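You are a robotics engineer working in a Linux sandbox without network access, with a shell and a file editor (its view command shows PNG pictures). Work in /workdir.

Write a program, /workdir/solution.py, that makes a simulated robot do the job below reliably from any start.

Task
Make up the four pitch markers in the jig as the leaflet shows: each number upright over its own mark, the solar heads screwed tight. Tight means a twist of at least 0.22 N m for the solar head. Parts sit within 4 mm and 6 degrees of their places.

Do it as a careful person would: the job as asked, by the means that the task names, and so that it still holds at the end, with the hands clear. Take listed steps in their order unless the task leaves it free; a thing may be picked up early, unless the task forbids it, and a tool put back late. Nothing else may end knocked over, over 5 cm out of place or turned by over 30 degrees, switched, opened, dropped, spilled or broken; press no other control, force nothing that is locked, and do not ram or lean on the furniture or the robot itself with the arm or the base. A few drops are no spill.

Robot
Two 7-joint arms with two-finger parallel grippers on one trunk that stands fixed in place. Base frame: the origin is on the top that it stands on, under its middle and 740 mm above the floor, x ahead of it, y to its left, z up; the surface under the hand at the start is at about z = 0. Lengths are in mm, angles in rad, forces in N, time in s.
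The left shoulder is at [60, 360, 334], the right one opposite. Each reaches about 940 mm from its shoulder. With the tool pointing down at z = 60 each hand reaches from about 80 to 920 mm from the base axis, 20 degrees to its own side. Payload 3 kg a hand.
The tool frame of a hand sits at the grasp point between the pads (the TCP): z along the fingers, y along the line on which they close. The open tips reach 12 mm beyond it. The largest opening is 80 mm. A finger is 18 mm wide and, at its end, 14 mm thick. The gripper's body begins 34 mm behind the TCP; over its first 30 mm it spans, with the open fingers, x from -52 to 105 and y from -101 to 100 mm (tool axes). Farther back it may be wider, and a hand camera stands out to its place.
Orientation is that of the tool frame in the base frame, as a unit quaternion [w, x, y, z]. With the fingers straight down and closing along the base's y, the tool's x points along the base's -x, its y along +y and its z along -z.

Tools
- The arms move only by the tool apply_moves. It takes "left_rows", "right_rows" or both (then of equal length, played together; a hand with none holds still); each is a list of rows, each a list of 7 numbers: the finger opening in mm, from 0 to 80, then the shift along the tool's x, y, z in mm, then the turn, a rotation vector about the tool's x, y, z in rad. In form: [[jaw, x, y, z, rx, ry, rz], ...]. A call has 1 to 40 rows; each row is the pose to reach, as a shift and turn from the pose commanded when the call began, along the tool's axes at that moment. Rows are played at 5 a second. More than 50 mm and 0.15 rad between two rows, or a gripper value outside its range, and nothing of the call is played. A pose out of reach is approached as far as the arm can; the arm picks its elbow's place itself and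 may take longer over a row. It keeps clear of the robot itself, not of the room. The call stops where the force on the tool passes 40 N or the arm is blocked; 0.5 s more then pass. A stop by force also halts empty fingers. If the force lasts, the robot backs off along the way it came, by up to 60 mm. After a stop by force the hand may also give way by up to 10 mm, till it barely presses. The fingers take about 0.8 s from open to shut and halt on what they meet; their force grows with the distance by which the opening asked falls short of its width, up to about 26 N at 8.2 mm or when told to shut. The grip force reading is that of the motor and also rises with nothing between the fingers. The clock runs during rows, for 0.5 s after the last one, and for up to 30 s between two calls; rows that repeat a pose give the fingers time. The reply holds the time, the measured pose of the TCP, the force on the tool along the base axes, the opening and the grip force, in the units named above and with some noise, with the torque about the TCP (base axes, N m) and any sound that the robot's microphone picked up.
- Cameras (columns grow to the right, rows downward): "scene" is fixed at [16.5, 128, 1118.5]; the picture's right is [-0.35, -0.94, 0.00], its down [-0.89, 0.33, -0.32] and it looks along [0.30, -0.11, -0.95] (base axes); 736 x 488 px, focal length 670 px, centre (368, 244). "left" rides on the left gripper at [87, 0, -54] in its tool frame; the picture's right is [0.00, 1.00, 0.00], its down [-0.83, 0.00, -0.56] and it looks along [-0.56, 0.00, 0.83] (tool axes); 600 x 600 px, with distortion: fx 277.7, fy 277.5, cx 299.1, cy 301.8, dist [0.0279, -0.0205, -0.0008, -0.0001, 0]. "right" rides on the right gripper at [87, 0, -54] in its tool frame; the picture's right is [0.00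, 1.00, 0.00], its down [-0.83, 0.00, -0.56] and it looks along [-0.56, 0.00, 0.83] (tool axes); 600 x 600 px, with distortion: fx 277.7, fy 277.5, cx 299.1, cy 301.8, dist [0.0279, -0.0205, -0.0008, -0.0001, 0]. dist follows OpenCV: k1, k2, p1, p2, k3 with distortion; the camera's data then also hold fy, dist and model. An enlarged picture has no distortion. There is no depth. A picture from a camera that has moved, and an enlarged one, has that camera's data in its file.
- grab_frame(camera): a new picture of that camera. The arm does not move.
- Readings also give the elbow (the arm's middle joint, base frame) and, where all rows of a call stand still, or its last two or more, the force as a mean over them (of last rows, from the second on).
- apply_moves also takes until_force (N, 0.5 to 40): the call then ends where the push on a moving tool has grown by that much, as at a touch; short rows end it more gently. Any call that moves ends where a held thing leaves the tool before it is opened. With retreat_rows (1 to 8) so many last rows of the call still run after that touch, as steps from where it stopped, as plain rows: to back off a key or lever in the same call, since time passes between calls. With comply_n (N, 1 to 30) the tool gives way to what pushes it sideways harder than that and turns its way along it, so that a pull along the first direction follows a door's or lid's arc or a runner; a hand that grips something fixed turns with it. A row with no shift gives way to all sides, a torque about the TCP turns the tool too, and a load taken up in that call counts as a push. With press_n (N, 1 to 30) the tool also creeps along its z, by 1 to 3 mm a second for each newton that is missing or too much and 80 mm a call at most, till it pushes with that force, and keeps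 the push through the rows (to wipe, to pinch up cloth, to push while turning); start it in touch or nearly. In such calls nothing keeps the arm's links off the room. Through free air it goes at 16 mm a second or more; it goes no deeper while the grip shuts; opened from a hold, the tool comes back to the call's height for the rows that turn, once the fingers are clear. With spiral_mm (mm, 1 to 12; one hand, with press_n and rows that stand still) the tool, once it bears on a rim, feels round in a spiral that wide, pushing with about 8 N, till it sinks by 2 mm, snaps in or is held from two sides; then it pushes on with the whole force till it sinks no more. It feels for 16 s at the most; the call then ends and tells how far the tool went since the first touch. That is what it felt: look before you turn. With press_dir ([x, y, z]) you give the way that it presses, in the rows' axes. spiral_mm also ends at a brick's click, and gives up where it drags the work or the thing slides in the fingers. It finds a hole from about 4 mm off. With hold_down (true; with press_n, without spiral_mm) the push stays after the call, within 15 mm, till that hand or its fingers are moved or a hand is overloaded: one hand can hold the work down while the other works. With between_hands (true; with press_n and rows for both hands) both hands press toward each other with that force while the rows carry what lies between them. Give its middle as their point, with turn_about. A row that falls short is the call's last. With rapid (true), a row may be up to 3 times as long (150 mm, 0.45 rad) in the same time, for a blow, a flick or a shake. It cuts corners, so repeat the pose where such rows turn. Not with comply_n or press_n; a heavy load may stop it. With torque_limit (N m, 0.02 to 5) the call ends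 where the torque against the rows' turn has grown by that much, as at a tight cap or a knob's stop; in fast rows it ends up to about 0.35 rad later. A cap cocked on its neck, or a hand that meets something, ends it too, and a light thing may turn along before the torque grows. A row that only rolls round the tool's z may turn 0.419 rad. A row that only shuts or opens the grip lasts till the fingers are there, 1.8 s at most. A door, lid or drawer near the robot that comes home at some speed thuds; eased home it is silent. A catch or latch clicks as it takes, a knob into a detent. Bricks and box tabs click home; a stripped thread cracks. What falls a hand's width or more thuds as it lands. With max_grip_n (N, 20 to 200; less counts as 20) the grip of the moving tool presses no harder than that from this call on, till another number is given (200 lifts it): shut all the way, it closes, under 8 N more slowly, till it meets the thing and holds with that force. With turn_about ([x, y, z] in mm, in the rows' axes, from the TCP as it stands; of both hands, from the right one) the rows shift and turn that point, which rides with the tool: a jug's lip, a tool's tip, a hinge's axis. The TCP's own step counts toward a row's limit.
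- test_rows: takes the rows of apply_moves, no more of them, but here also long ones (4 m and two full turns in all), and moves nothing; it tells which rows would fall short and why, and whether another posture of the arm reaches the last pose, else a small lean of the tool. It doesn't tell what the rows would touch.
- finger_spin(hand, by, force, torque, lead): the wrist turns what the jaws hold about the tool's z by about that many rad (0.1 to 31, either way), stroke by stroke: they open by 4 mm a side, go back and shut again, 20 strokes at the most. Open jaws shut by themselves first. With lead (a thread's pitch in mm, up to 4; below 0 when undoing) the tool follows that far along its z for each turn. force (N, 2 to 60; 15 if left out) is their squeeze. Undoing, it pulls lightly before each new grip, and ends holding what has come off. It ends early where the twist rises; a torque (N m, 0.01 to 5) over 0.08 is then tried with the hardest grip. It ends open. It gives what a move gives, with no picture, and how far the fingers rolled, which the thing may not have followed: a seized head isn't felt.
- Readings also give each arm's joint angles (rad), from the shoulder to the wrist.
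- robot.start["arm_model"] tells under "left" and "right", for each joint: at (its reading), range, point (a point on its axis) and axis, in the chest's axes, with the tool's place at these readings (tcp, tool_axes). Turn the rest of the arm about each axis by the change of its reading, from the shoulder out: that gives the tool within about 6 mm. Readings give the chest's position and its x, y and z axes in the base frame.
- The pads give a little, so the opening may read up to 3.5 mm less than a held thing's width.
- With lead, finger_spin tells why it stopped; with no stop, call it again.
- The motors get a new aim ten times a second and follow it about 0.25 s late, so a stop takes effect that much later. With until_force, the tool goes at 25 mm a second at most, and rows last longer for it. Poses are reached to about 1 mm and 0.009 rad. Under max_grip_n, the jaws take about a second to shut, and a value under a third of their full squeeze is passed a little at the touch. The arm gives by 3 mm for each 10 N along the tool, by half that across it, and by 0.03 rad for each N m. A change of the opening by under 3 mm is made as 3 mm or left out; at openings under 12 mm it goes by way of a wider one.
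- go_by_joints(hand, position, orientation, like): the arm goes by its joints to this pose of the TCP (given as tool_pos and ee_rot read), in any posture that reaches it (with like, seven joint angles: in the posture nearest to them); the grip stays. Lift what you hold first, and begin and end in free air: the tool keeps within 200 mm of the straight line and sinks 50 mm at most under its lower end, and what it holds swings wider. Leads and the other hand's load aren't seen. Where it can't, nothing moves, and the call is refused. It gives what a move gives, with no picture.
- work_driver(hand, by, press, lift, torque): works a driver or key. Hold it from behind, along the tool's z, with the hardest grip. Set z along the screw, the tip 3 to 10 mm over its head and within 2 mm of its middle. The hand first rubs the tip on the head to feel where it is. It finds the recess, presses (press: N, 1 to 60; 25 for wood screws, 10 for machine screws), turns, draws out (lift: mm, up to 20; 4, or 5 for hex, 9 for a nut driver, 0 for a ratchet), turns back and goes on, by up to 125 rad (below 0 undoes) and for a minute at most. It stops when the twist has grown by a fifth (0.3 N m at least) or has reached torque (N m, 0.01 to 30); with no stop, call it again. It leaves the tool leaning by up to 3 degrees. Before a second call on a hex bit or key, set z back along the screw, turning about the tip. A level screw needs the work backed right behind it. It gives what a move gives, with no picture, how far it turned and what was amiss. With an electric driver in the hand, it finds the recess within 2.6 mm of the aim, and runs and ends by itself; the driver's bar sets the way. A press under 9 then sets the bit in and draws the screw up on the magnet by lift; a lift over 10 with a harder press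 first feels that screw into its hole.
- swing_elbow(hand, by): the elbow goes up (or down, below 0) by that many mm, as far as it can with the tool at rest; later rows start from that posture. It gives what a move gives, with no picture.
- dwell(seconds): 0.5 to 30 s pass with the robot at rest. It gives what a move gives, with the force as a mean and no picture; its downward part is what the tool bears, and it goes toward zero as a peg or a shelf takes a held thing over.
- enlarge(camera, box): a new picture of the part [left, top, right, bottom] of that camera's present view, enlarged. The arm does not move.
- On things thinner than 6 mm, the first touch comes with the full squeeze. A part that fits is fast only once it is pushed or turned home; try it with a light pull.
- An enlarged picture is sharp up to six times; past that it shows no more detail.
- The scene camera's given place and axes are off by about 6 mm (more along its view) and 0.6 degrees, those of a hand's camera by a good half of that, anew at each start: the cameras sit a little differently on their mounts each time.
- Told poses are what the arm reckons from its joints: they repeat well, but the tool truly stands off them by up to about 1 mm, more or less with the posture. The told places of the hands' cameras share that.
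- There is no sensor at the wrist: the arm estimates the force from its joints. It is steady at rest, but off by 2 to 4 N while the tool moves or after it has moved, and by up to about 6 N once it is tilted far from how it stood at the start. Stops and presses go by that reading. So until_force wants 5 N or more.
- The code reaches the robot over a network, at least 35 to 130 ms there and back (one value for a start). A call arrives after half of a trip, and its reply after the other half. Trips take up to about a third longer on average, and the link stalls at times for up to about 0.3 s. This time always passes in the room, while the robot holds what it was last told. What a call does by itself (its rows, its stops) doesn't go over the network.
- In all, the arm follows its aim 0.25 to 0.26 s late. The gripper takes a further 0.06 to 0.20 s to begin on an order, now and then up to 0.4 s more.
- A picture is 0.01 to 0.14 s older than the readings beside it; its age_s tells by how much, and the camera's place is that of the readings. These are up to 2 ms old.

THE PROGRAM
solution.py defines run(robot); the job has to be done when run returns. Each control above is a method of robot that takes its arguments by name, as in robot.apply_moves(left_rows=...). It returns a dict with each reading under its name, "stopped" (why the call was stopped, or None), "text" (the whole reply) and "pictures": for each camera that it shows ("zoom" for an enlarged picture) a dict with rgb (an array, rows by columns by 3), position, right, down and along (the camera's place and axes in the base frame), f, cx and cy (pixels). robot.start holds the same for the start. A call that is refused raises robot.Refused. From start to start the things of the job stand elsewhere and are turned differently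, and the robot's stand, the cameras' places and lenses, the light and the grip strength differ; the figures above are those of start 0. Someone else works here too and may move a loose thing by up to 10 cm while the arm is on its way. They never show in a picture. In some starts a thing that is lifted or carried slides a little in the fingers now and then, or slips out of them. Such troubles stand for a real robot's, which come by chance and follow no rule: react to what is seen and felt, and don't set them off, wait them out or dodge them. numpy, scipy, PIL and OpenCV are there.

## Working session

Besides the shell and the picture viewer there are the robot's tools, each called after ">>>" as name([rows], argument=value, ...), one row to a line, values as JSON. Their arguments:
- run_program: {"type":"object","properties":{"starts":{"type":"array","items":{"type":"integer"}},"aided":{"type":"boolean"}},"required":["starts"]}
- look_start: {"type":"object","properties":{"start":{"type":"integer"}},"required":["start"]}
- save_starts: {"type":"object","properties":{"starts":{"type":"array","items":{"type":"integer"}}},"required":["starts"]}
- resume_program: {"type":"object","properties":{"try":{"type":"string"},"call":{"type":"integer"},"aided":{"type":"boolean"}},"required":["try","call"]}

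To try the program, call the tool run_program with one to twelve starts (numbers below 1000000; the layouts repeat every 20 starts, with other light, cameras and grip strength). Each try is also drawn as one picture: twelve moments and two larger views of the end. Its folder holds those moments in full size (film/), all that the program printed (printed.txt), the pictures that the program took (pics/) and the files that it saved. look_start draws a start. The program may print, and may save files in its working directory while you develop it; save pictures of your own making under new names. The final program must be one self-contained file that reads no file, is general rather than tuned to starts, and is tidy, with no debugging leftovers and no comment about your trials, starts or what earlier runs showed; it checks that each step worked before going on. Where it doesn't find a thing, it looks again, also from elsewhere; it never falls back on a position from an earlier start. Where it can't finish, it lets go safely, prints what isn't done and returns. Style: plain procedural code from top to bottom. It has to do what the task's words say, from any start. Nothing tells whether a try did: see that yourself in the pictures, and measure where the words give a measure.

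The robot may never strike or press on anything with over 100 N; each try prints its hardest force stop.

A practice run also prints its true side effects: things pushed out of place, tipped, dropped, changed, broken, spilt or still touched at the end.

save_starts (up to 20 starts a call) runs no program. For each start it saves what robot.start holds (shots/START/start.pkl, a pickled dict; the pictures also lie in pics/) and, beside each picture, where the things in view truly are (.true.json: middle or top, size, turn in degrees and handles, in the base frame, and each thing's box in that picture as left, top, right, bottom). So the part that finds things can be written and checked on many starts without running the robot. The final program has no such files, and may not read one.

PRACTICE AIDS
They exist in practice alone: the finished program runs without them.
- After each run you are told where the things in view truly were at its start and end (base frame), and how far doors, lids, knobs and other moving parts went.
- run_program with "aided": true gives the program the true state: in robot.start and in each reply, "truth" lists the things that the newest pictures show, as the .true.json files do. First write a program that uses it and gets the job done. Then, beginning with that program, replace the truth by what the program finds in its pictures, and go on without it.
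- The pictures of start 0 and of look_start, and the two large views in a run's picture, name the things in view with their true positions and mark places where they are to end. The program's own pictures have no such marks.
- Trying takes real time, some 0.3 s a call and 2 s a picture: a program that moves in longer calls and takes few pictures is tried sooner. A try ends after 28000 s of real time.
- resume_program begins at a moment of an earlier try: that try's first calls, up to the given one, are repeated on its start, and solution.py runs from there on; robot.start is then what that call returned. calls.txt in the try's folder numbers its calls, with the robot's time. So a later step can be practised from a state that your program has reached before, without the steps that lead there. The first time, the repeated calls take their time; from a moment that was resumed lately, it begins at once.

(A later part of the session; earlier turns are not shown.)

```bash
cd /workdir; cat src/3_parts.py src/4_room.py
```

```text
# ---------------------------------------------------------------- seeing the parts

def edge_rows(points, along, inward, weight=1, rising=0):
    rows = np.zeros((len(points), 11))
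    rows[:, :3], rows[:, 3:6], rows[:, 6:9], rows[:, 9], rows[:, 10] = points, along, inward, weight, rising
    return rows


def line_edges(start, end, inward, weight=1, rising=0):
    count = int(length(end - start) / 3) + 1
    step = (end - start) / count
    return edge_rows(start + (np.arange(count)[:, None] + 0.5) * step, step, inward, weight, rising)


def cylinder_edges(eye, radius, low, high, bore=0):
    """The edges of a cylinder about the z axis that show from the eye."""
    angles = np.linspace(0, 2 * np.pi, 48, endpoint=False)
    out = np.stack([np.cos(angles), np.sin(angles), 0 * angles], 1)
    along = np.cross(Z, out) * angles[1]
    facing = out @ eye > radius
    rows = []
    for z, sign in ((low, -1), (high, 1)):
        if (eye[2] - z) * sign > 0:
            rows.append(edge_rows(out * radius + z * Z, along * radius, -out, np.where(facing, 0.2, 1)))
            if bore and abs(eye[2] - z) > 0.3 * length(eye):
                rows.append(edge_rows(out[::2] * bore + z * Z, along[::2] * 2 * bore, out[::2], 1, 1))
        else:
            rows.append(edge_rows(out * radius + z * Z, along * radius, -sign * Z)[facing])
    if length(eye[:2]) > 1.05 * radius:
        for sign in (-1, 1):
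            side = spin(Z, heading(eye) + sign * np.degrees(np.arccos(radius / length(eye[:2]))))[:, 0]
            rows.append(line_edges(side * radius + low * Z, side * radius + high * Z, -side))
    return np.vstack(rows)


def stake_edges(eye):
    """Post, stud, collar and the square, pointed spike."""
    across = np.cross(Z, eye) / length(eye[:2])
    post, stud, collar = (cylinder_edges(eye, *size) for size in ((8, -12, 59), (4, 62, 71), (19, -23, -18)))
    stud[:, 9] *= 0.3
    rows = [post[(post[:, 2] > -12) & (abs(post[:, :3] @ across) > 4.5)], stud[stud[:, 2] > 62],
            collar[abs(collar[:, :3] @ across) > 11]]
    square = corners((-1, 1), (-1, 1), (0,))
    order = np.argsort(square @ across / (length(eye[:2]) - 7 * square[:, :2] @ eye[:2] / length(eye[:2])))
    for corner, inward in ((square[order[0]], across), (square[order[-1]], -across)):
        rows.append(line_edges(7 * corner - 29 * Z, 7 * corner - 55.5 * Z, inward))
        rows.append(line_edges(7 * corner - 55.5 * Z, 2 * corner - 71 * Z, inward))
    rows.append(line_edges(-2 * across - 71 * Z, 2 * across - 71 * Z, Z))
    return np.vstack(rows)


def panel_edges():
    """The outer edge of the white frame round a head's solar panel."""
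    sides = [spin(Z, angle).T for angle in (0, 90, 180, 270)]
    return np.vstack([line_edges(PANEL * (x - 0.9 * y) + 9 * Z, PANEL * (x + 0.9 * y) + 9 * Z, -x, 1, 1)
                      for x, y, _ in sides])


def outline(view, name, pose, panel=False):
    """The edges that a part in this pose shows: their rows, pixels, normals and weights, and the share in sight."""
    eye = to_local(pose, view.pose[:3, 3])
    if name == "stake":
        rows = stake_edges(eye)
    else:
        rows = cylinder_edges(eye, RADIUS[name], -HALF[name], HALF[name], 0 if name == "head" else BORE)
    if panel:
        rows = np.vstack([rows, panel_edges()])
    points, axes = to_base(pose, rows[:, :3]), pose[:3, :3].T
    pixels, normals, spans = edge_normals(view, points, rows[:, 3:6] @ axes, rows[:, 6:9] @ axes)
    weights = spans * rows[:, 9] / (spans @ rows[:, 9] + 1e-9)
    weights *= (sample(view.free, pixels[None])[0] > 0.99) & ~behind_jig(view.pose[:3, 3], points)
    return rows, pixels, normals, weights


def behind_jig(eye, points):
    rays = (eye - points) / length(eye - points)[:, None]
    steps = to_local(world.jig, points + np.arange(4, 90, 4)[:, None, None] * rays)
    return (abs(steps + 25 * Z) < (30, 180, 24)).all(2).any(0)


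def search_pose(view, name, poses, reach, colour=None):
    """Slides each pose's outline over the picture, by up to reach; the best score and its pose."""
    like, wood = likeness(view)[colour or name], likeness(view)["wood"]
    best = (0, poses[0])
    for pose in poses:
        rows, pixels, normals, weights = outline(view, name, pose)
        steps = np.arange(-(reach // 2), reach // 2 + 1) * 2
        shifts = corners(steps, steps, (0,))
        moves = (project(view, pose[:3, 3] + shifts) - project(view, pose[:3, 3]))[:, None]
        scale, places = pixels_per_mm(view, pose[:3, 3]), pixels + moves
        near, far = normals * max(1.5, 1.8 * scale), normals * max(3, 5 * scale)
        step = sample(view.log, places + near) - sample(view.log, places - near)
        bright = step.mean(2)
        contrast = np.where(rows[:, 10], 2 * bright, np.hypot(bright, 2 * length(step - bright[..., None])))
        inside = sample(like, places + far)
        outside = np.where((rows[:, 9] < 1) | (rows[:, 10] > 0), 1, sample(wood, places - far))
        merits = np.tanh(3 * np.maximum(contrast - 0.05, 0)) * (0.3 + 0.7 * inside) * (0.4 + 0.6 * outside)
        filled = inside @ weights / (weights.sum() + 1e-9)
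        scores = merits @ weights / max(weights.sum(), 0.75) * ramp(filled, 0.1, 0.5)
        if scores.max() > best[0]:
            best = (scores.max(), shifted(pose, shifts[scores.argmax()]))
    return best


def refine_pose(views, name, pose, play, frame=None, reach=3, panel=False):
    """Fits a part's edges to the pictures. play bounds the shifts and turns along the frame's axes."""
    frame = make_pose(pose[:3, 3]) if frame is None else frame
    play = np.maximum(play, 1e-6)
    twist = np.zeros(6)
    for span in (reach, reach, reach / 2 + 0.5, 1.5, 1):
        now = nudged(pose, twist, frame)
        varied = [nudged(pose, twist + step, frame) for step in 1e-4 * np.eye(6)]
        slopes, misses, trusts = [], [], []
        for view in views:
            scale = pixels_per_mm(view, now[:3, 3])
            rows, pixels, normals, weights = outline(view, name, now, panel)
            offsets, trust = find_edges(view, pixels, normals, span * scale, rows[:, 10])
            moved = np.array([project(view, to_base(other, rows[:, :3])) - pixels for other in varied])
            slopes.append((moved * normals).sum(2).T / 1e-4 / scale)
            misses.append(offsets / scale)
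            trusts.append(100 * trust * weights * min(scale, 2))
        slopes, misses, trusts = np.vstack(slopes), np.concatenate(misses), np.concatenate(trusts)
        step = np.zeros(6)
        for _ in range(5):
            weighted = slopes.T * trusts / (1 + ((misses - slopes @ step) / (span / 2.5)) ** 2)
            step = np.linalg.solve(weighted @ slopes + np.diag(play ** -2.0), weighted @ misses - twist / play ** 2)
        twist += step
    return nudged(pose, twist, frame)


def best_turn(ink, weights, pattern):
    """How well, at best, a ring of samples a degree apart matches a pattern, and the turn in degrees for that."""
    weights = weights / (weights.sum() + 1e-9)
    ink = ink - (weights * ink).sum()

    def turned_sums(first, second):
        return np.fft.irfft((np.fft.rfft(first) * np.fft.rfft(second).conj()).sum(0))

    spread = turned_sums(weights, pattern ** 2) - turned_sums(weights, pattern) ** 2
    matches = turned_sums(weights * ink, pattern) / np.sqrt(abs(spread) * (weights * ink ** 2).sum() + 1e-6)
    return matches.max(), matches.argmax()


def read_number(view, name, pose):
    """The sleeve's pose with an upright number on its -x side; None if the number can't be read."""
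    degree = np.radians(RADIUS[name])
    pattern = np.zeros((81, 120), np.uint8)
    for digit, place in zip(NUMBER[name], (-8.9, 8.3)):
        line = np.add(STROKES[digit], (place, 0)) / degree + (60, 40)
        cv2.polylines(pattern, [np.round(line).astype(np.int32)], False, 1, 9)
    pattern = cv2.GaussianBlur(np.tile(pattern, 3).astype(float), (0, 0), 2)
    normals = np.array([spin(Z, angle)[:, 0] for angle in range(360)])
    best = (0.66, None)
    for way_up, lift in product((pose, flipped(pose)), (-1.5, 0, 1.5)):
        points = to_base(way_up, RADIUS[name] * normals + (np.arange(-40, 41)[:, None, None] * degree + lift) * Z)
        rays, pixels = view.pose[:3, 3] - points, project(view, points)
        facing = (rays * (normals @ way_up[:3, :3].T)).sum(2) / length(rays)
        weights = ramp(facing, 0.1, 0.5) * sample(view.free, pixels)
        colours = sample(view.log, pixels)
        ink = -colours[..., 0] if name == "yellow" else colours.min(2)
        match, turn = best_turn(ink - (ink[:6].mean(0) + ink[-6:].mean(0)) / 2, weights, pattern)
        if match > best[0] and weights.mean() > 0.06:
            best = (match, way_up @ make_pose(axes=spin(Z, turn)))
    return best[1]


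def read_panel(view, pose):
    """The head's pose with its panel on the +z side and square to its axes; None if neither face is plain to see."""
    eye = to_local(pose, view.pose[:3, 3])
    pose = pose if eye[2] > 0 else flipped(pose)
    span = np.arange(-27, 27.1, 0.5)
    face = corners(span, span, (9.5,)).reshape(len(span), len(span), 3)
    pixels = project(view, to_base(pose, face))
    response, angles = match_turned(sample(view.log[..., 0], pixels), 0.5, 24, range(0, 90, 2), lambda x, y: (
        ramp(panel_line_distance(x, y), 1, 0.5), ramp(abs(panel_line_distance(x, y) - 3.5), 1.5, 1)))
    response[length(face[..., :2]) > 5] = 0
    index = np.unravel_index(response.argmax(), response.shape)
    if response[index] > 0.2:
        return pose @ make_pose(face[index] * (1, 1, 0), spin(Z, angles[index]))
    plain = abs(eye[2]) > 0.4 * length(eye) and pixels_per_mm(view, pose[:3, 3]) > 0.9
    bare = sample(view.free * (1 - likeness(view)["panel"]), pixels)[length(face[..., :2]) < 18].mean() > 0.95
    return flipped(pose) if plain and bare and response[index] < 0.12 else None


def panel_line_distance(x, y):
    """How far points on a head's top are from the white frame and cross of its panel."""
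    outer, inner = np.maximum(abs(x), abs(y)) - (PANEL - 0.7), np.minimum(abs(x), abs(y))
    return np.where(outer > 0, outer, np.minimum(-outer, inner))


def read_way_up(view, name, pose):
    """The pose with the part's own top on its +z side; None if the picture doesn't tell."""
    if name in NUMBER:
        return read_number(view, name, pose)
    return read_panel(view, pose) if name == "head" else pose


def rests(name):
    """How a part may rest on the table, the best way first: its angle from upright and the height of its middle."""
    return [(98, 16.3)] if name == "stake" else [(0, HALF[name]), (90, RADIUS[name]), (180, HALF[name])]


def resting_poses(view, spot, pitch, height, headings):
    """Poses with their middle at a height on the line of sight through the spot."""
    eye = view.pose[:3, 3]
    middle = eye + (spot - eye) * (height - eye[2]) / (spot[2] - eye[2])
    return [make_pose(middle, spin(Z, angle) @ spin(Y, pitch)) for angle in headings]


def measure_part(view, name, pose, read=False):
    """A part as this picture shows it, at the height and slope of a rough pose."""
    pose = refine_pose([view], name, pose, (9, 9, 0, 0, 0, 0.2 * length(pose[:2, 2])))
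    return Record(name=name, pose=pose, view=view, read=read, score=search_pose(view, name, [pose], 0)[0])


def find_round_parts(view, name):
    grid = table_grid(1.3 * HALF[name])[::2, ::2]
    like = sample(likeness(view)[name] * view.free, project(view, grid))
    response = cv2.GaussianBlur(like, (0, 0), 3.5) - cv2.GaussianBlur(like, (0, 0), 9)
    parts = []
    for index in peaks(response * on_table(view, grid), 0.12, 7, 12):
        score, pose = search_pose(view, name, resting_poses(view, grid[index], *rests(name)[0], [0]), 18)
        if score < 0.8 and name in world.upset:
            other, lying = search_pose(view, name, resting_poses(view, grid[index], *rests(name)[1], range(0, 180, 12)), 14)
            if other > max(score + 0.05, 0.6):
                score, pose = other, lying
        if score > 0.4:
            parts.append(measure_part(view, name, pose))
    return parts


def find_stakes(view):
    grid = table_grid(CRADLE_HEIGHT)[::2, ::2]
    like = sample(likeness(view)["stake"] * view.free, project(view, grid))
    response, angles = match_turned(like, 4, 76, range(0, 180, 6), lambda along, across: (
        ramp(abs(across), 9, 5) * (abs(along) < 66), ramp(abs(abs(across) - 20), 8, 4) * (abs(along) < 66)))
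    parts = []
    for index in peaks(response * on_table(view, grid), 0.35, 9, 10):
        cradled = not world.cradle or min(length(slot[:3, 3] - grid[index]) for slot in world.cradle) < 40
        pitch, height = (90, CRADLE_HEIGHT) if cradled else rests("stake")[0]
        headings = angles[index] + np.array([-3, 0, 3, 177, 180, 183])
        score, pose = search_pose(view, "stake", resting_poses(view, grid[index], pitch, height, headings), 18)
        if score > 0.4:
            parts.append(measure_part(view, "stake", pose))
    return parts


def find_parts(view):
    """The loose parts that a picture shows, known ones and new ones. Of two finds that overlap, the better one counts."""
    found = [(part.score, part) for name in HALF
             for part in (find_stakes(view) if name == "stake" else find_round_parts(view, name))]
    for known in world.loose:
        score, pose = search_pose(view, known.name, [known.pose], 6)
        if score > 0.4 and steepness(view, pose[:3, 3]) > 0.3:
            part = measure_part(view, known.name, pose, known.read)
            found.append((part.score + 0.1, part))
    parts = []
    for score, part in sorted(found, key=lambda find: -find[0] - 0.25 * (find[1].name in NUMBER)):
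        sight = np.linspace(view.pose[:3, 3], 1.3 * part.pose[:3, 3] - 0.3 * view.pose[:3, 3], 200)
        if score > 0.6 and all(distance(body, sight).min() > 0 for body in part_solids(parts + world.fitted)):
            parts.append(part)
            pose = read_way_up(view, part.name, part.pose)
            if pose is not None:
                part.pose, part.read = pose, True
    return parts


def steepness(view, points):
    """The sine of the angle at which the camera looks down on the points."""
    rays = view.pose[:3, 3] - points
    return rays[..., 2] / length(rays)


def on_table(view, points):
    """Which points lie over the table, are seen steeply enough, and don't show against the leaflet or the robot."""
    x, y, _ = np.moveaxis(to_local(world.jig, points), -1, 0)
    clear = np.ones_like(view.free)
    sheet = to_base(world.leaflet, corners((0,), np.linspace(-210, 210, 9), np.linspace(0, 297, 9)) @ LEAN.T)
    cv2.fillConvexPoly(clear, cv2.convexHull(project(view, sheet).astype(np.int32)), 0)
    clear = (sample(clear, project(view, points)) > 0) | (to_local(world.leaflet, points)[..., 0] < -4)
    feet = length(np.stack([np.maximum(points[..., 0] - 60, 0), abs(points[..., 1]) - 360], -1)) < 95
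    feet |= length(points[..., :2]) < 70
    return (x < 450) & (points[..., 0] > -20) & (abs(y) < 645) & clear & ~feet & (steepness(view, points) > 0.5)


# ---------------------------------------------------------------- seeing the jig and the leaflet

def find_jig(views):
    """The jig's rough pose, from its row of four dark holes in light wood; None if they don't show."""
    grid = table_grid(JIG_TOP)
    frame = np.pad(np.zeros((13, 13), np.uint8), 1, constant_values=1)
    holes = np.zeros(grid.shape[:2], np.float32)
    for view in views:
        red, _, blue = cv2.split(sample(view.log - world.cast[view.hand], project(view, grid)))
        hole = ramp(cv2.erode(cv2.blur(red, (3, 3)), frame) - cv2.blur(red, (5, 5)), 0.1, 0.8)
        hole *= ramp(cv2.erode(cv2.blur(red - blue, (3, 3)), frame), 0.12, 0.25)
        holes = np.maximum(holes, cv2.GaussianBlur(cv2.dilate(hole, np.ones((5, 5))), (0, 0), 2))
    best = (0.35, None)
    for angle in range(-30, 31):
        axes = spin(Z, angle)
        row = [np.roll(holes, np.round(axes[:2, 1] * y / 2).astype(int), (0, 1)) for y in HOLES]
        score = 0.8 * np.min(row, 0) + 0.2 * np.mean(row, 0)
        if score.max() > best[0]:
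            best = (score.max(), make_pose(grid.reshape(-1, 3)[score.argmax()], axes))
    return best[1]


def jig_edges():
    rows = []
    for x, y, _ in (spin(Z, angle).T for angle in (0, 90, 180, 270)):
        rows += [line_edges(hole * Y + 7.5 * x - 6 * y, hole * Y + 7.5 * x + 6 * y, x, 1, 1) for hole in HOLES]
        rows.append(line_edges((x - 0.9 * y) * (30, 180, 0), (x + 0.9 * y) * (30, 180, 0), -x, 0.3)[::5])
    return np.vstack(rows)


def calibrate(views):
    """Fits one hand camera's mounting error and the jig's pose together; gives both and the misfit in pixels."""
    rows = jig_edges()
    holes = rows[:, 10] > 0
    play = np.array([30, 30, 0.5, 1e-3, 1e-3, 0.2, 5, 5, 8, 0.01, 0.01, 0.01])
    guess = np.zeros(12)
    for reach in (8, 4, 2, 1.5):
        jig, seen = nudged(world.jig, guess[:6], world.jig), []
        for view in views:
            view.pose = nudged(view.told, guess[6:], view.told)
            pixels, normals, _ = edge_normals(view, to_base(jig, rows[:, :3]), rows[:, 3:6] @ jig[:3, :3].T,
                                              rows[:, 6:9] @ jig[:3, :3].T)
            if reach == 8:
                moves = corners(range(-24, 25), range(-24, 25))[:, None]
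                places, depth, red = pixels[holes] + moves, 3 * normals[holes], view.log[..., 0]
                rise = np.tanh(sample(red, places + depth) - sample(red, places - depth))
                pixels = pixels + moves[rise.sum(1).argmax()]
            offsets, trust = find_edges(view, pixels, normals, reach, holes)
            seen.append((view, pixels + offsets[:, None] * normals, normals, trust * (holes if reach > 2 else rows[:, 9])))

        def misses(values):
            points = to_base(nudged(world.jig, values[:6], world.jig), rows[:, :3])
            errors = [(((project(view, points, nudged(view.told, values[6:], view.told)) - found) * normals).sum(1)
                       * trust)[trust > 0.2] for view, found, normals, trust in seen]
            return np.concatenate(errors + [0.5 * values / play])

        fit = least_squares(misses, guess, x_scale=play, loss="soft_l1", f_scale=reach / 6, max_nfev=25)
        guess = fit.x
    for view in views:
        view.pose = nudged(view.told, guess[6:], view.told)
    return guess[6:], nudged(world.jig, guess[:6], world.jig), np.percentile(abs(fit.fun), 75)


def plan_view(views, colour, grid):
    """The mean likeness to a colour at each point of a grid, over the pictures that show it."""
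    total, count = 0, 1e-3
    for view in views:
        pixels = project(view, grid)
        total = total + sample(likeness(view)[colour] * view.free, pixels)
        count = count + sample(view.free, pixels)
    return total / count


def find_leaflet(views):
    """The pose of the middle of the leaflet's foot; None if it doesn't show."""
    grid = table_grid(0)[::2, ::2]
    response, angles = match_turned(plan_view(views, "paper", grid), 4, 250, range(-16, 17), lambda x, y: (
        ramp(abs(x - 10), 12, 8) * (abs(y) < 210), ramp(abs(x + 10), 12, 8) * (abs(y) < 210)))
    x, y, _ = np.moveaxis(to_local(world.jig, grid), -1, 0)
    for index in peaks(response * (x > 60) * (x < 400) * (abs(y) < 400), 0.4, 9, 1):
        return make_pose(grid[index], spin(Z, angles[index]))
    return None


def read_marks(views):
    """The colours of the marks on the jig's front, hole by hole."""
    fronts = [view for view in views if to_local(world.jig, view.pose[:3, 3])[0] < -90]
    patches = to_base(world.jig, [corners((-30,), range(y - 24, y + 25, 3), range(-38, -11, 3)) for y in HOLES])
    share = {colour: plan_view(fronts, colour, patches).mean(1) for colour in NUMBER}
    return max(permutations(NUMBER), key=lambda order: sum(share[colour][k] for k, colour in enumerate(order)))
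```

```bash
cd /workdir; cat src/5_arm.py src/6_move.py src/7_survey.py
```

```text
# ---------------------------------------------------------------- reach and clearance

def arm_frames(hand, angles):
    """The tool's pose at these joint angles, and a point on and the direction of each joint's axis."""
    model = world.robot.start["arm_model"][hand]
    moved, points, axes = make_pose(world.reading["chest position"]), [], []
    for axis, point, change in zip(np.array(model["axis"]), model["point"], np.subtract(angles, model["at"])):
        points.append(to_base(moved, point))
        axes.append(moved[:3, :3] @ axis)
        turn = cv2.Rodrigues(axis * change)[0]
        moved = moved @ make_pose(point - turn @ point, turn)
    return moved @ make_pose(model["tcp"], np.transpose(model["tool_axes"])), np.array(points), np.array(axes)


def shoulder(hand):
    return np.add(world.reading["chest position"], world.robot.start["arm_model"][hand]["point"][0])


def solve_arm(hand, pose, near=None):
    """Joint angles, elbow up, that reach a pose with some range to spare; None if there are none."""
    low, high = np.transpose(world.robot.start["arm_model"][hand]["range"]) + [[0.05], [-0.05]]
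    low[1], low[3] = -0.9, 0.75  # neither leaning far back nor stretched straight
    if near is None:
        bearing = heading(to_base(pose, -150 * Z) - shoulder(hand))
        roll = wrapped(SIDE[hand] * (heading(pose[:3, 1]) - 90 - bearing) + 45) - 45
        near = np.radians([-SIDE[hand] * bearing, 0, 0, 125, 0, 55, roll])
    angles, free = np.array(near, float), [0, 1, 3, 4, 5, 6]
    for _ in range(30):
        reached, points, axes = arm_frames(hand, angles)
        miss = np.r_[(pose - reached)[:3, 3] / 300, cv2.Rodrigues(pose[:3, :3] @ reached[:3, :3].T)[0][:, 0]]
        if abs(miss).max() < 2e-3:
            return angles
        slopes = np.r_[np.cross(axes, reached[:3, 3] - points).T / 300, axes.T][:, free]
        step = np.linalg.solve(slopes.T @ slopes + 1e-3 * np.eye(6), slopes.T @ miss)
        angles[free] += step * min(1, 0.4 / (abs(step).max() + 1e-9))
        angles = np.clip(angles, low, high)
    return None


def box_skin(*ranges):
    """Points about 7 mm apart on the faces of a box."""
    points = corners(*(np.linspace(low, high, 2 * int(abs(high - low) / 14 + 0.7) + 1) for low, high in ranges))
    return points[np.isclose(points[:, :, None], ranges).any((1, 2))]


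PALM = np.vstack([box_skin((-20, 20), (-101, 101), (-62, -34)), box_skin((-28, 28), (-96, 96), (-100, -62))[::2],
                  box_skin((-55, -31), (-16, 16), (-87, -45)), box_skin((75, 110), (-16, 16), (-88, -48)),
                  box_skin((28, 90), (-14, 14), (-112, -92))])
FINGER = np.vstack([box_skin((-9, 9), (0, 14), (-14, 12)), box_skin((-11, 11), (6, 27), (-34, -20))])


def arm_balls(hand, angles):
    """Balls, as rows of middle and radius, that cover the arm from the shoulder to the gripper."""
    pose, points, axes = arm_frames(hand, angles)
    links = ((points[1], points[2], 66), (points[3], points[4], 72), (points[4] - 70 * axes[5], points[4] + 70 * axes[5], 56),
             (to_base(pose, -140 * Z), to_base(pose, -250 * Z), 52))
    return np.vstack([np.linspace((*start, radius), (*end, radius), 8) for start, end, radius in links])


def solid(pose, *half, padded=False):
    """A box with three half sizes, or a cylinder with a radius and half a height. A padded one may be grazed."""
    return Record(pose=pose, half=half, padded=padded)


def distance(body, points):
    local = abs(to_local(body.pose, points))
    if len(body.half) == 2:
        local = np.stack([length(local[..., :2]), local[..., 2]], -1)
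    return length(np.maximum(local - body.half, 0)) + np.minimum((local - body.half).max(-1), 0)


def profile(name):
    """A part as cylinders: radius, low end and high end."""
    return STAKE if name == "stake" else [(RADIUS[name], -HALF[name], HALF[name])]


def part_solids(parts, padded=False):
    return [solid(part.pose @ make_pose((low + high) / 2 * Z), radius, (high - low) / 2, padded=padded)
            for part in parts for radius, low, high in profile(part.name)]


def part_points(name):
    ring = np.array([spin(Z, angle)[:, 0] for angle in range(0, 360, 30)])
    return np.vstack([radius * ring + z * Z for radius, *ends in profile(name) for z in np.linspace(*ends, 4)])


def fixtures():
    """The table, the robot's own feet and camera pole, and, once found, the jig, walls, leaflet and cradle."""
    found = [solid(make_pose(-500 * Z), 2000, 2000, 500), solid(make_pose((20, 0, 55)), 58, 30, 60),
             solid(make_pose(), 56, 20), solid(make_pose((-72, 0, 430), spin(Y, -12)), 40, 400)]
    found += [solid(make_pose(shoulder(hand) * (1, 1, 0)), 102.5, 400, padded=True) for hand in HANDS]
    if world.jig is not None:
        blocks = ((-25 * Z, 30, 180, 25), (-50 * Z, 12, 202, 8), (935 * X, 500, 2000, 2000), (-1300 * Y, 2000, 500, 2000))
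        found += [solid(world.jig @ make_pose(middle), *half) for middle, *half in blocks]
    if world.leaflet is not None:
        found.append(solid(world.leaflet @ make_pose(axes=LEAN) @ make_pose(150 * Z), 10, 218, 160))
    blocks = ((-25 * Z, 60, 25, 3), ((45, 0, -14), 5, 25, 13), ((-45, 0, -14), 5, 25, 13))
    return found + [solid(slot @ make_pose(middle), *half) for slot in world.cradle for middle, *half in blocks]


def parked(hand):
    return tool_pose(shoulder(hand) + (390, 110 * SIDE[hand], 420), 20 * SIDE[hand], -55)


def obstacles(hand, without=None):
    """All that a hand has to keep off while the other one is parked, the table first."""
    other = OTHER[hand]
    balls = arm_balls(other, solve_arm(other, parked(other)))[::2]
    arm = [solid(make_pose(ball[:3]), ball[3] + 10, ball[3]) for ball in balls]
    arm += [solid(parked(other) @ make_pose((25, 0, -50)), 100, 115, 75),
            solid(make_pose(shoulder(other), parked(other)[:3, :3] @ spin(X, 90)), 62, 118, padded=True)]
    return fixtures() + arm + part_solids(part for part in world.loose + world.fitted if part is not without)


def least_room(body, distances):
    """The least of the distances from a body; 40 stands for far enough."""
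    least = distances.min(initial=40)
    return 40 if body.padded and least > 0.5 else least


def hand_room(poses, opening, bodies, load=None):
    """For each body, how near the hand and its load come to it in any of the poses."""
    finger = FINGER + opening / 2 * Y
    points = np.vstack([PALM, finger, finger * (1, -1, 1)] + ([to_base(load.hold, part_points(load.name))] if load else []))
    middles, skins = (np.array([to_base(pose, local) for pose in poses]) for local in (-40 * Z, points))
    return np.array([least_room(body, distance(body, skins[distance(body, middles) < 170])) for body in bodies])


def clearances(hand, way, opening, bodies, load=None):
    """For each body, how near the forearm, the hand and its load come to it on a way."""
    balls = np.vstack([arm_balls(hand, angles)[7:] for angles in way])
    return np.minimum([least_room(body, distance(body, balls[:, :3]) - balls[:, 3]) for body in bodies],
                      hand_room([arm_frames(hand, angles)[0] for angles in way], opening, bodies, load))


def between(start, end, count):
    """So many poses along the straight way from one pose to another, the last one included."""
    turn = cv2.Rodrigues(start[:3, :3].T @ end[:3, :3])[0]
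    return [make_pose(start[:3, 3] + share * (end - start)[:3, 3], start[:3, :3] @ cv2.Rodrigues(turn * share)[0])
            for share in np.arange(1, count + 1) / count]


def gap(start, end):
    """How far apart two poses are, in mm and in degrees."""
    return length((end - start)[:3, 3]), np.degrees(np.linalg.norm(cv2.Rodrigues(start[:3, :3].T @ end[:3, :3])[0]))


def follow(hand, poses, near=None, partly=False):
    """Joint angles in small steps along the straight way through the poses.

    Where the arm can't follow to the end there are none, unless a part of the way will do.
    """
    steps, way = poses[:1], []
    for start, end in zip(poses, poses[1:]):
        steps += between(start, end, int(max(np.divide(gap(start, end), (24, 10)))) + 1)
    for pose in steps:
        near = solve_arm(hand, pose, near)
        if near is None:
            return way if partly else []
        way.append(near)
    return way


def crowding(room):
    return 5 * length(np.exp(-room / 6))


def awkwardness(hand, way, room):
    """A cost for a way that comes close to things or takes joints near their ends."""
    low, high = np.transpose(world.robot.start["arm_model"][hand]["range"])
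    return crowding(room) + (((2 * np.array(way) - low - high) / (high - low)) ** 6).max(0).sum()


# ---------------------------------------------------------------- moving

def tool(hand):
    axes = Rotation.from_quat(np.roll(world.reading[hand + "_ee_rot"], -1)).as_matrix()
    return make_pose(world.reading[hand + "_tool_pos"], axes)


def joint_angles(hand):
    return np.array(world.reading[hand + "_joint angles"])


def width(hand):
    return world.reading[hand + "_gripper_width"]


def act(control, **arguments):
    """Works one of the robot's controls and keeps its readings; gives the reason if it was stopped."""
    try:
        reply = control(**arguments)
    except world.robot.Refused as refusal:
        raise Setback(f"a move was refused: {refusal}") from None
    world.reading.update(reply)
    for hand, load in world.load.items():
        if load and width(hand) < 6:
            world.load[hand] = None
            world.last_seen = (tool(hand) @ load.hold)[:3, 3]
            world.upset.add(load.name)
            raise Setback(f"the {title(load.name)} slipped out of the fingers")
    return reply["stopped"]


def rows_for(hand, poses):
    steps = np.linalg.inv(tool(hand)) @ np.array(poses)
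    rows = [[world.jaw[hand], *step[:3, 3], *cv2.Rodrigues(step[:3, :3])[0][:, 0]] for step in steps]
    return {hand + "_rows": np.array(rows).tolist()}


def glide(hand, goal, step=30, **options):
    """Moves the tool straight to a pose, by step mm a row."""
    count = int(max(np.divide(gap(tool(hand), goal), (step, 7)))) + 1
    return act(world.robot.apply_moves, **rows_for(hand, between(tool(hand), goal, min(count, 39)) + [goal]), **options)


def arrive(hand, goal, step=30, **options):
    """A straight move that has to end at its goal."""
    stopped = glide(hand, goal, step, **options)
    if max(gap(tool(hand), goal)) > 3:
        raise Setback(f"the {hand} hand fell short: {stopped or 'out of reach'}")


def settle(hand, goal):
    for _ in range(3):
        if max(gap(tool(hand), goal)) > 0.8:
            arrive(hand, between(tool(hand), goal, 4)[2])


def set_jaw(hand, opening):
    world.jaw[hand] = opening
    if abs(width(hand) - opening) > 2:
        act(world.robot.apply_moves, **{hand + "_rows": [[float(opening), 0, 0, 0, 0, 0, 0]] * 2})


def raised(pose, height, slant=0):
    """The pose lifted to a height; with a slant, also drawn toward the open space in front of the robot."""
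    inward = ((420, 0, 0) - pose[:3, 3]) * (1, 1, 0)
    return shifted(pose, max(height - pose[2, 3], 0) * (Z + slant * inward / max(length(inward), 200)))


def find_route(hand, goal):
    """A free way to a pose, as joint angles: the hand rises to the first, swings to the last and goes down."""
    bodies, start, now = obstacles(hand), tool(hand), joint_angles(hand)

    def room(way, among=bodies):
        return clearances(hand, way, width(hand), among, world.load[hand])

    hard = [solid(body.pose, *body.half) for body in bodies]
    home = solve_arm(hand, tool_pose(shoulder(hand) + (360, -60 * SIDE[hand], 90)))
    best = (2, None)
    for slant, detour, height in product((0, 0.8), ([], [home]), (0, 140, 200, 260, 340, 420)):
        rise = [now] + follow(hand, [start, raised(start, height, slant)], now, partly=True)[1:]
        fall = follow(hand, [goal, raised(goal, height, slant)], partly=True)
        if fall and all(((room(way) > 3) | (room(way[:1]) < 4)).all() for way in (rise, fall)):
            stops = [rise[-1], *detour, fall[-1]]
            swing = np.vstack([np.linspace(first, second, int((abs(second - first) @ LEVERS) / 40) + 2)
                               for first, second in zip(stops, stops[1:])])
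            best = max(best, (room(swing, hard).min(), stops), key=lambda option: option[0])
            if best[0] > 18:
                break
    if not best[1]:
        raise Setback(f"the {hand} arm has no free way")
    return best[1]


def go_to(hand, goal):
    first, *stops = find_route(hand, goal)
    lift = (arm_frames(hand, first)[0] - tool(hand))[:3, 3]
    if length(lift) > 8:
        glide(hand, shifted(tool(hand), lift))
    for stop in stops:
        now = joint_angles(hand)
        for angles in np.linspace(now, stop, int(max(abs(stop - now) * LEVERS) / 600) + 2)[1:]:
            pose = arm_frames(hand, angles)[0]
            turn = np.roll(Rotation.from_matrix(pose[:3, :3]).as_quat(), 1)
            stopped = act(world.robot.go_by_joints, hand=hand, position=pose[:3, 3].tolist(),
                          orientation=turn.tolist(), like=angles.tolist())
            if stopped:
                raise Setback(f"the {hand} arm was stopped: {stopped}")
    if gap(tool(hand), goal)[0] > 3:
        arrive(hand, goal)


def park(hand):
    if gap(tool(hand), parked(hand))[0] > 20:
        go_to(hand, parked(hand))


def travel(hand, goal):
    """Takes a hand to a pose by a free way, with the other arm out of it."""
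    park(OTHER[hand])
    go_to(hand, goal)


def look(hand):
    """A picture from the hand's camera, taken again if it comes out dark."""
    for _ in range(3):
        act(world.robot.dwell, seconds=0.5)
        picture = world.robot.grab_frame(camera=hand)["pictures"][hand]
        if np.mean(picture["rgb"]) > 40:
            break
    world.view = make_view(picture, hand, tool(hand), width(hand))
    return world.view


# ---------------------------------------------------------------- looking round

def aimed_at(point, reach, yaw, tilt):
    """The tool pose that has a point in the middle of the hand camera's picture, so far from the lens."""
    return tool_pose(point, yaw, tilt) @ make_pose(-np.add((87, 0, -54), reach * np.array([-0.56, 0, 0.83])))


def bearing(hand, point):
    return heading(point - shoulder(hand))


def hands_for(point):
    """Both hands, the one that reaches the point more easily first."""
    return sorted(HANDS, key=lambda hand: abs(length((point - shoulder(hand))[:2]) - 450))


def look_from(choices):
    """A picture from the first of the hands and poses that can be taken up; None if none can."""
    for hand, pose in choices:
        way = follow(hand, [pose])
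        if way and clearances(hand, way, 80, obstacles(hand)).min() > 20:
            try:
                travel(hand, pose)
                set_jaw(hand, 80)
                return look(hand)
            except Setback as setback:
                print(setback)
    return None


def look_down_on(point, reach, turn=0):
    point = np.array(point, float)
    return look_from((hand, aimed_at(point, reach, yaw + turn, tilt)) for tilt in (30, 15, 0)
                     for hand in hands_for(point) for yaw in (0, bearing(hand, point), bearing(hand, point) + 180))


def lookouts(middle):
    """Points all over the table to look down on, in one sweep."""
    return [(x, middle + y, 0) for k, y in enumerate(range(-500, 501, 250)) for x in (180, 400, 600)[::(-1) ** k]]


def note_parts(view):
    """Brings the list of loose parts up to date from a picture."""
    if view is None:
        return
    found = find_parts(view)

    def still_there(part):
        if any(length((part.pose - other.pose)[:2, 3]) < 32 for other in found):
            return False
        plain = steepness(view, part.pose[:3, 3]) > 0.7 and outline(view, part.name, part.pose)[3].sum() > 0.95
        return not plain or search_pose(view, part.name, [part.pose], 10)[0] > 0.25

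    world.loose = found + [part for part in world.loose if still_there(part)]


def calibrate_camera(hand):
    """Finds the hand camera's mounting error and the jig's exact pose, from pictures all round the jig."""
    views = []
    for attempt in range(3):
        for along, reach, turn in ((0, 340, None), (0, 210, 85), (100, 190, None), (-100, 190, None), (0, 210, -90), (0, 210, -175)):
            point = to_base(world.jig, along * Y)
            yaw = 10 * attempt + (0 if turn is None else bearing(hand, point) + SIDE[hand] * turn)
            view = look_from((hand, aimed_at(point, reach + more, yaw, tilt)) for more in (0, 60) for tilt in (0, 15, 30))
            views += [view] if view else []
        mount, jig, misfit = calibrate(views)
        if len(views) > 2 and misfit < 1:
            world.mount[hand], world.jig = mount, jig
            world.jig_for[hand] = jig
            return views
    raise Setback(f"the {hand} camera's pictures of the jig don't agree")


def survey():
    """Finds the jig, the leaflet and the loose parts; gives the colours of the jig's marks."""
    views = []
    for count, point in enumerate([(430, 330, 0), (430, -330, 0), (430, 0, 0)] + lookouts(0), 1):
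        view = look_down_on(point, 480)
        if view:
            world.cast.setdefault(view.hand, colour_cast(view))
            views.append(view)
        if count >= 3 and world.jig is None:
            world.jig = find_jig(views)
        if world.jig is not None:
            world.leaflet = find_leaflet(views)
        if world.leaflet is not None:
            break
    else:
        raise Setback("the jig and the leaflet don't show")
    close = calibrate_camera("right") + calibrate_camera("left")
    for view in views:
        view.pose = nudged(view.told, world.mount[view.hand], view.told)
    leaflet = find_leaflet(views)
    world.leaflet = world.leaflet if leaflet is None else leaflet
    for view in views + close:
        note_parts(view)
    seek(list(HALF), world.jig[:3, 3])
    world.cradle = [make_pose(part.pose[:3, 3], spin(Z, heading(part.pose[:3, 2]))) for part in named("stake", world.loose)]
    return read_marks(close)


def named(name, parts):
    return [part for part in parts if part.name == name]


def seek(names, spot):
    """Looks over the table, from a spot outward and then more closely, while any part of these names is missing."""
    points = sorted([spot * (1, 1, 0)] + lookouts(world.jig[1, 3]), key=lambda point: length(point - spot))
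    for reach, turn in ((380, 0), (280, 90), (280, -90)):
        for point in points:
            missing = [name for name in names if len(named(name, world.loose + world.fitted)) < (1 if name in NUMBER else 4)]
            if not missing:
                return
            note_parts(look_down_on(point, reach, turn))
        world.upset.update(missing)
```

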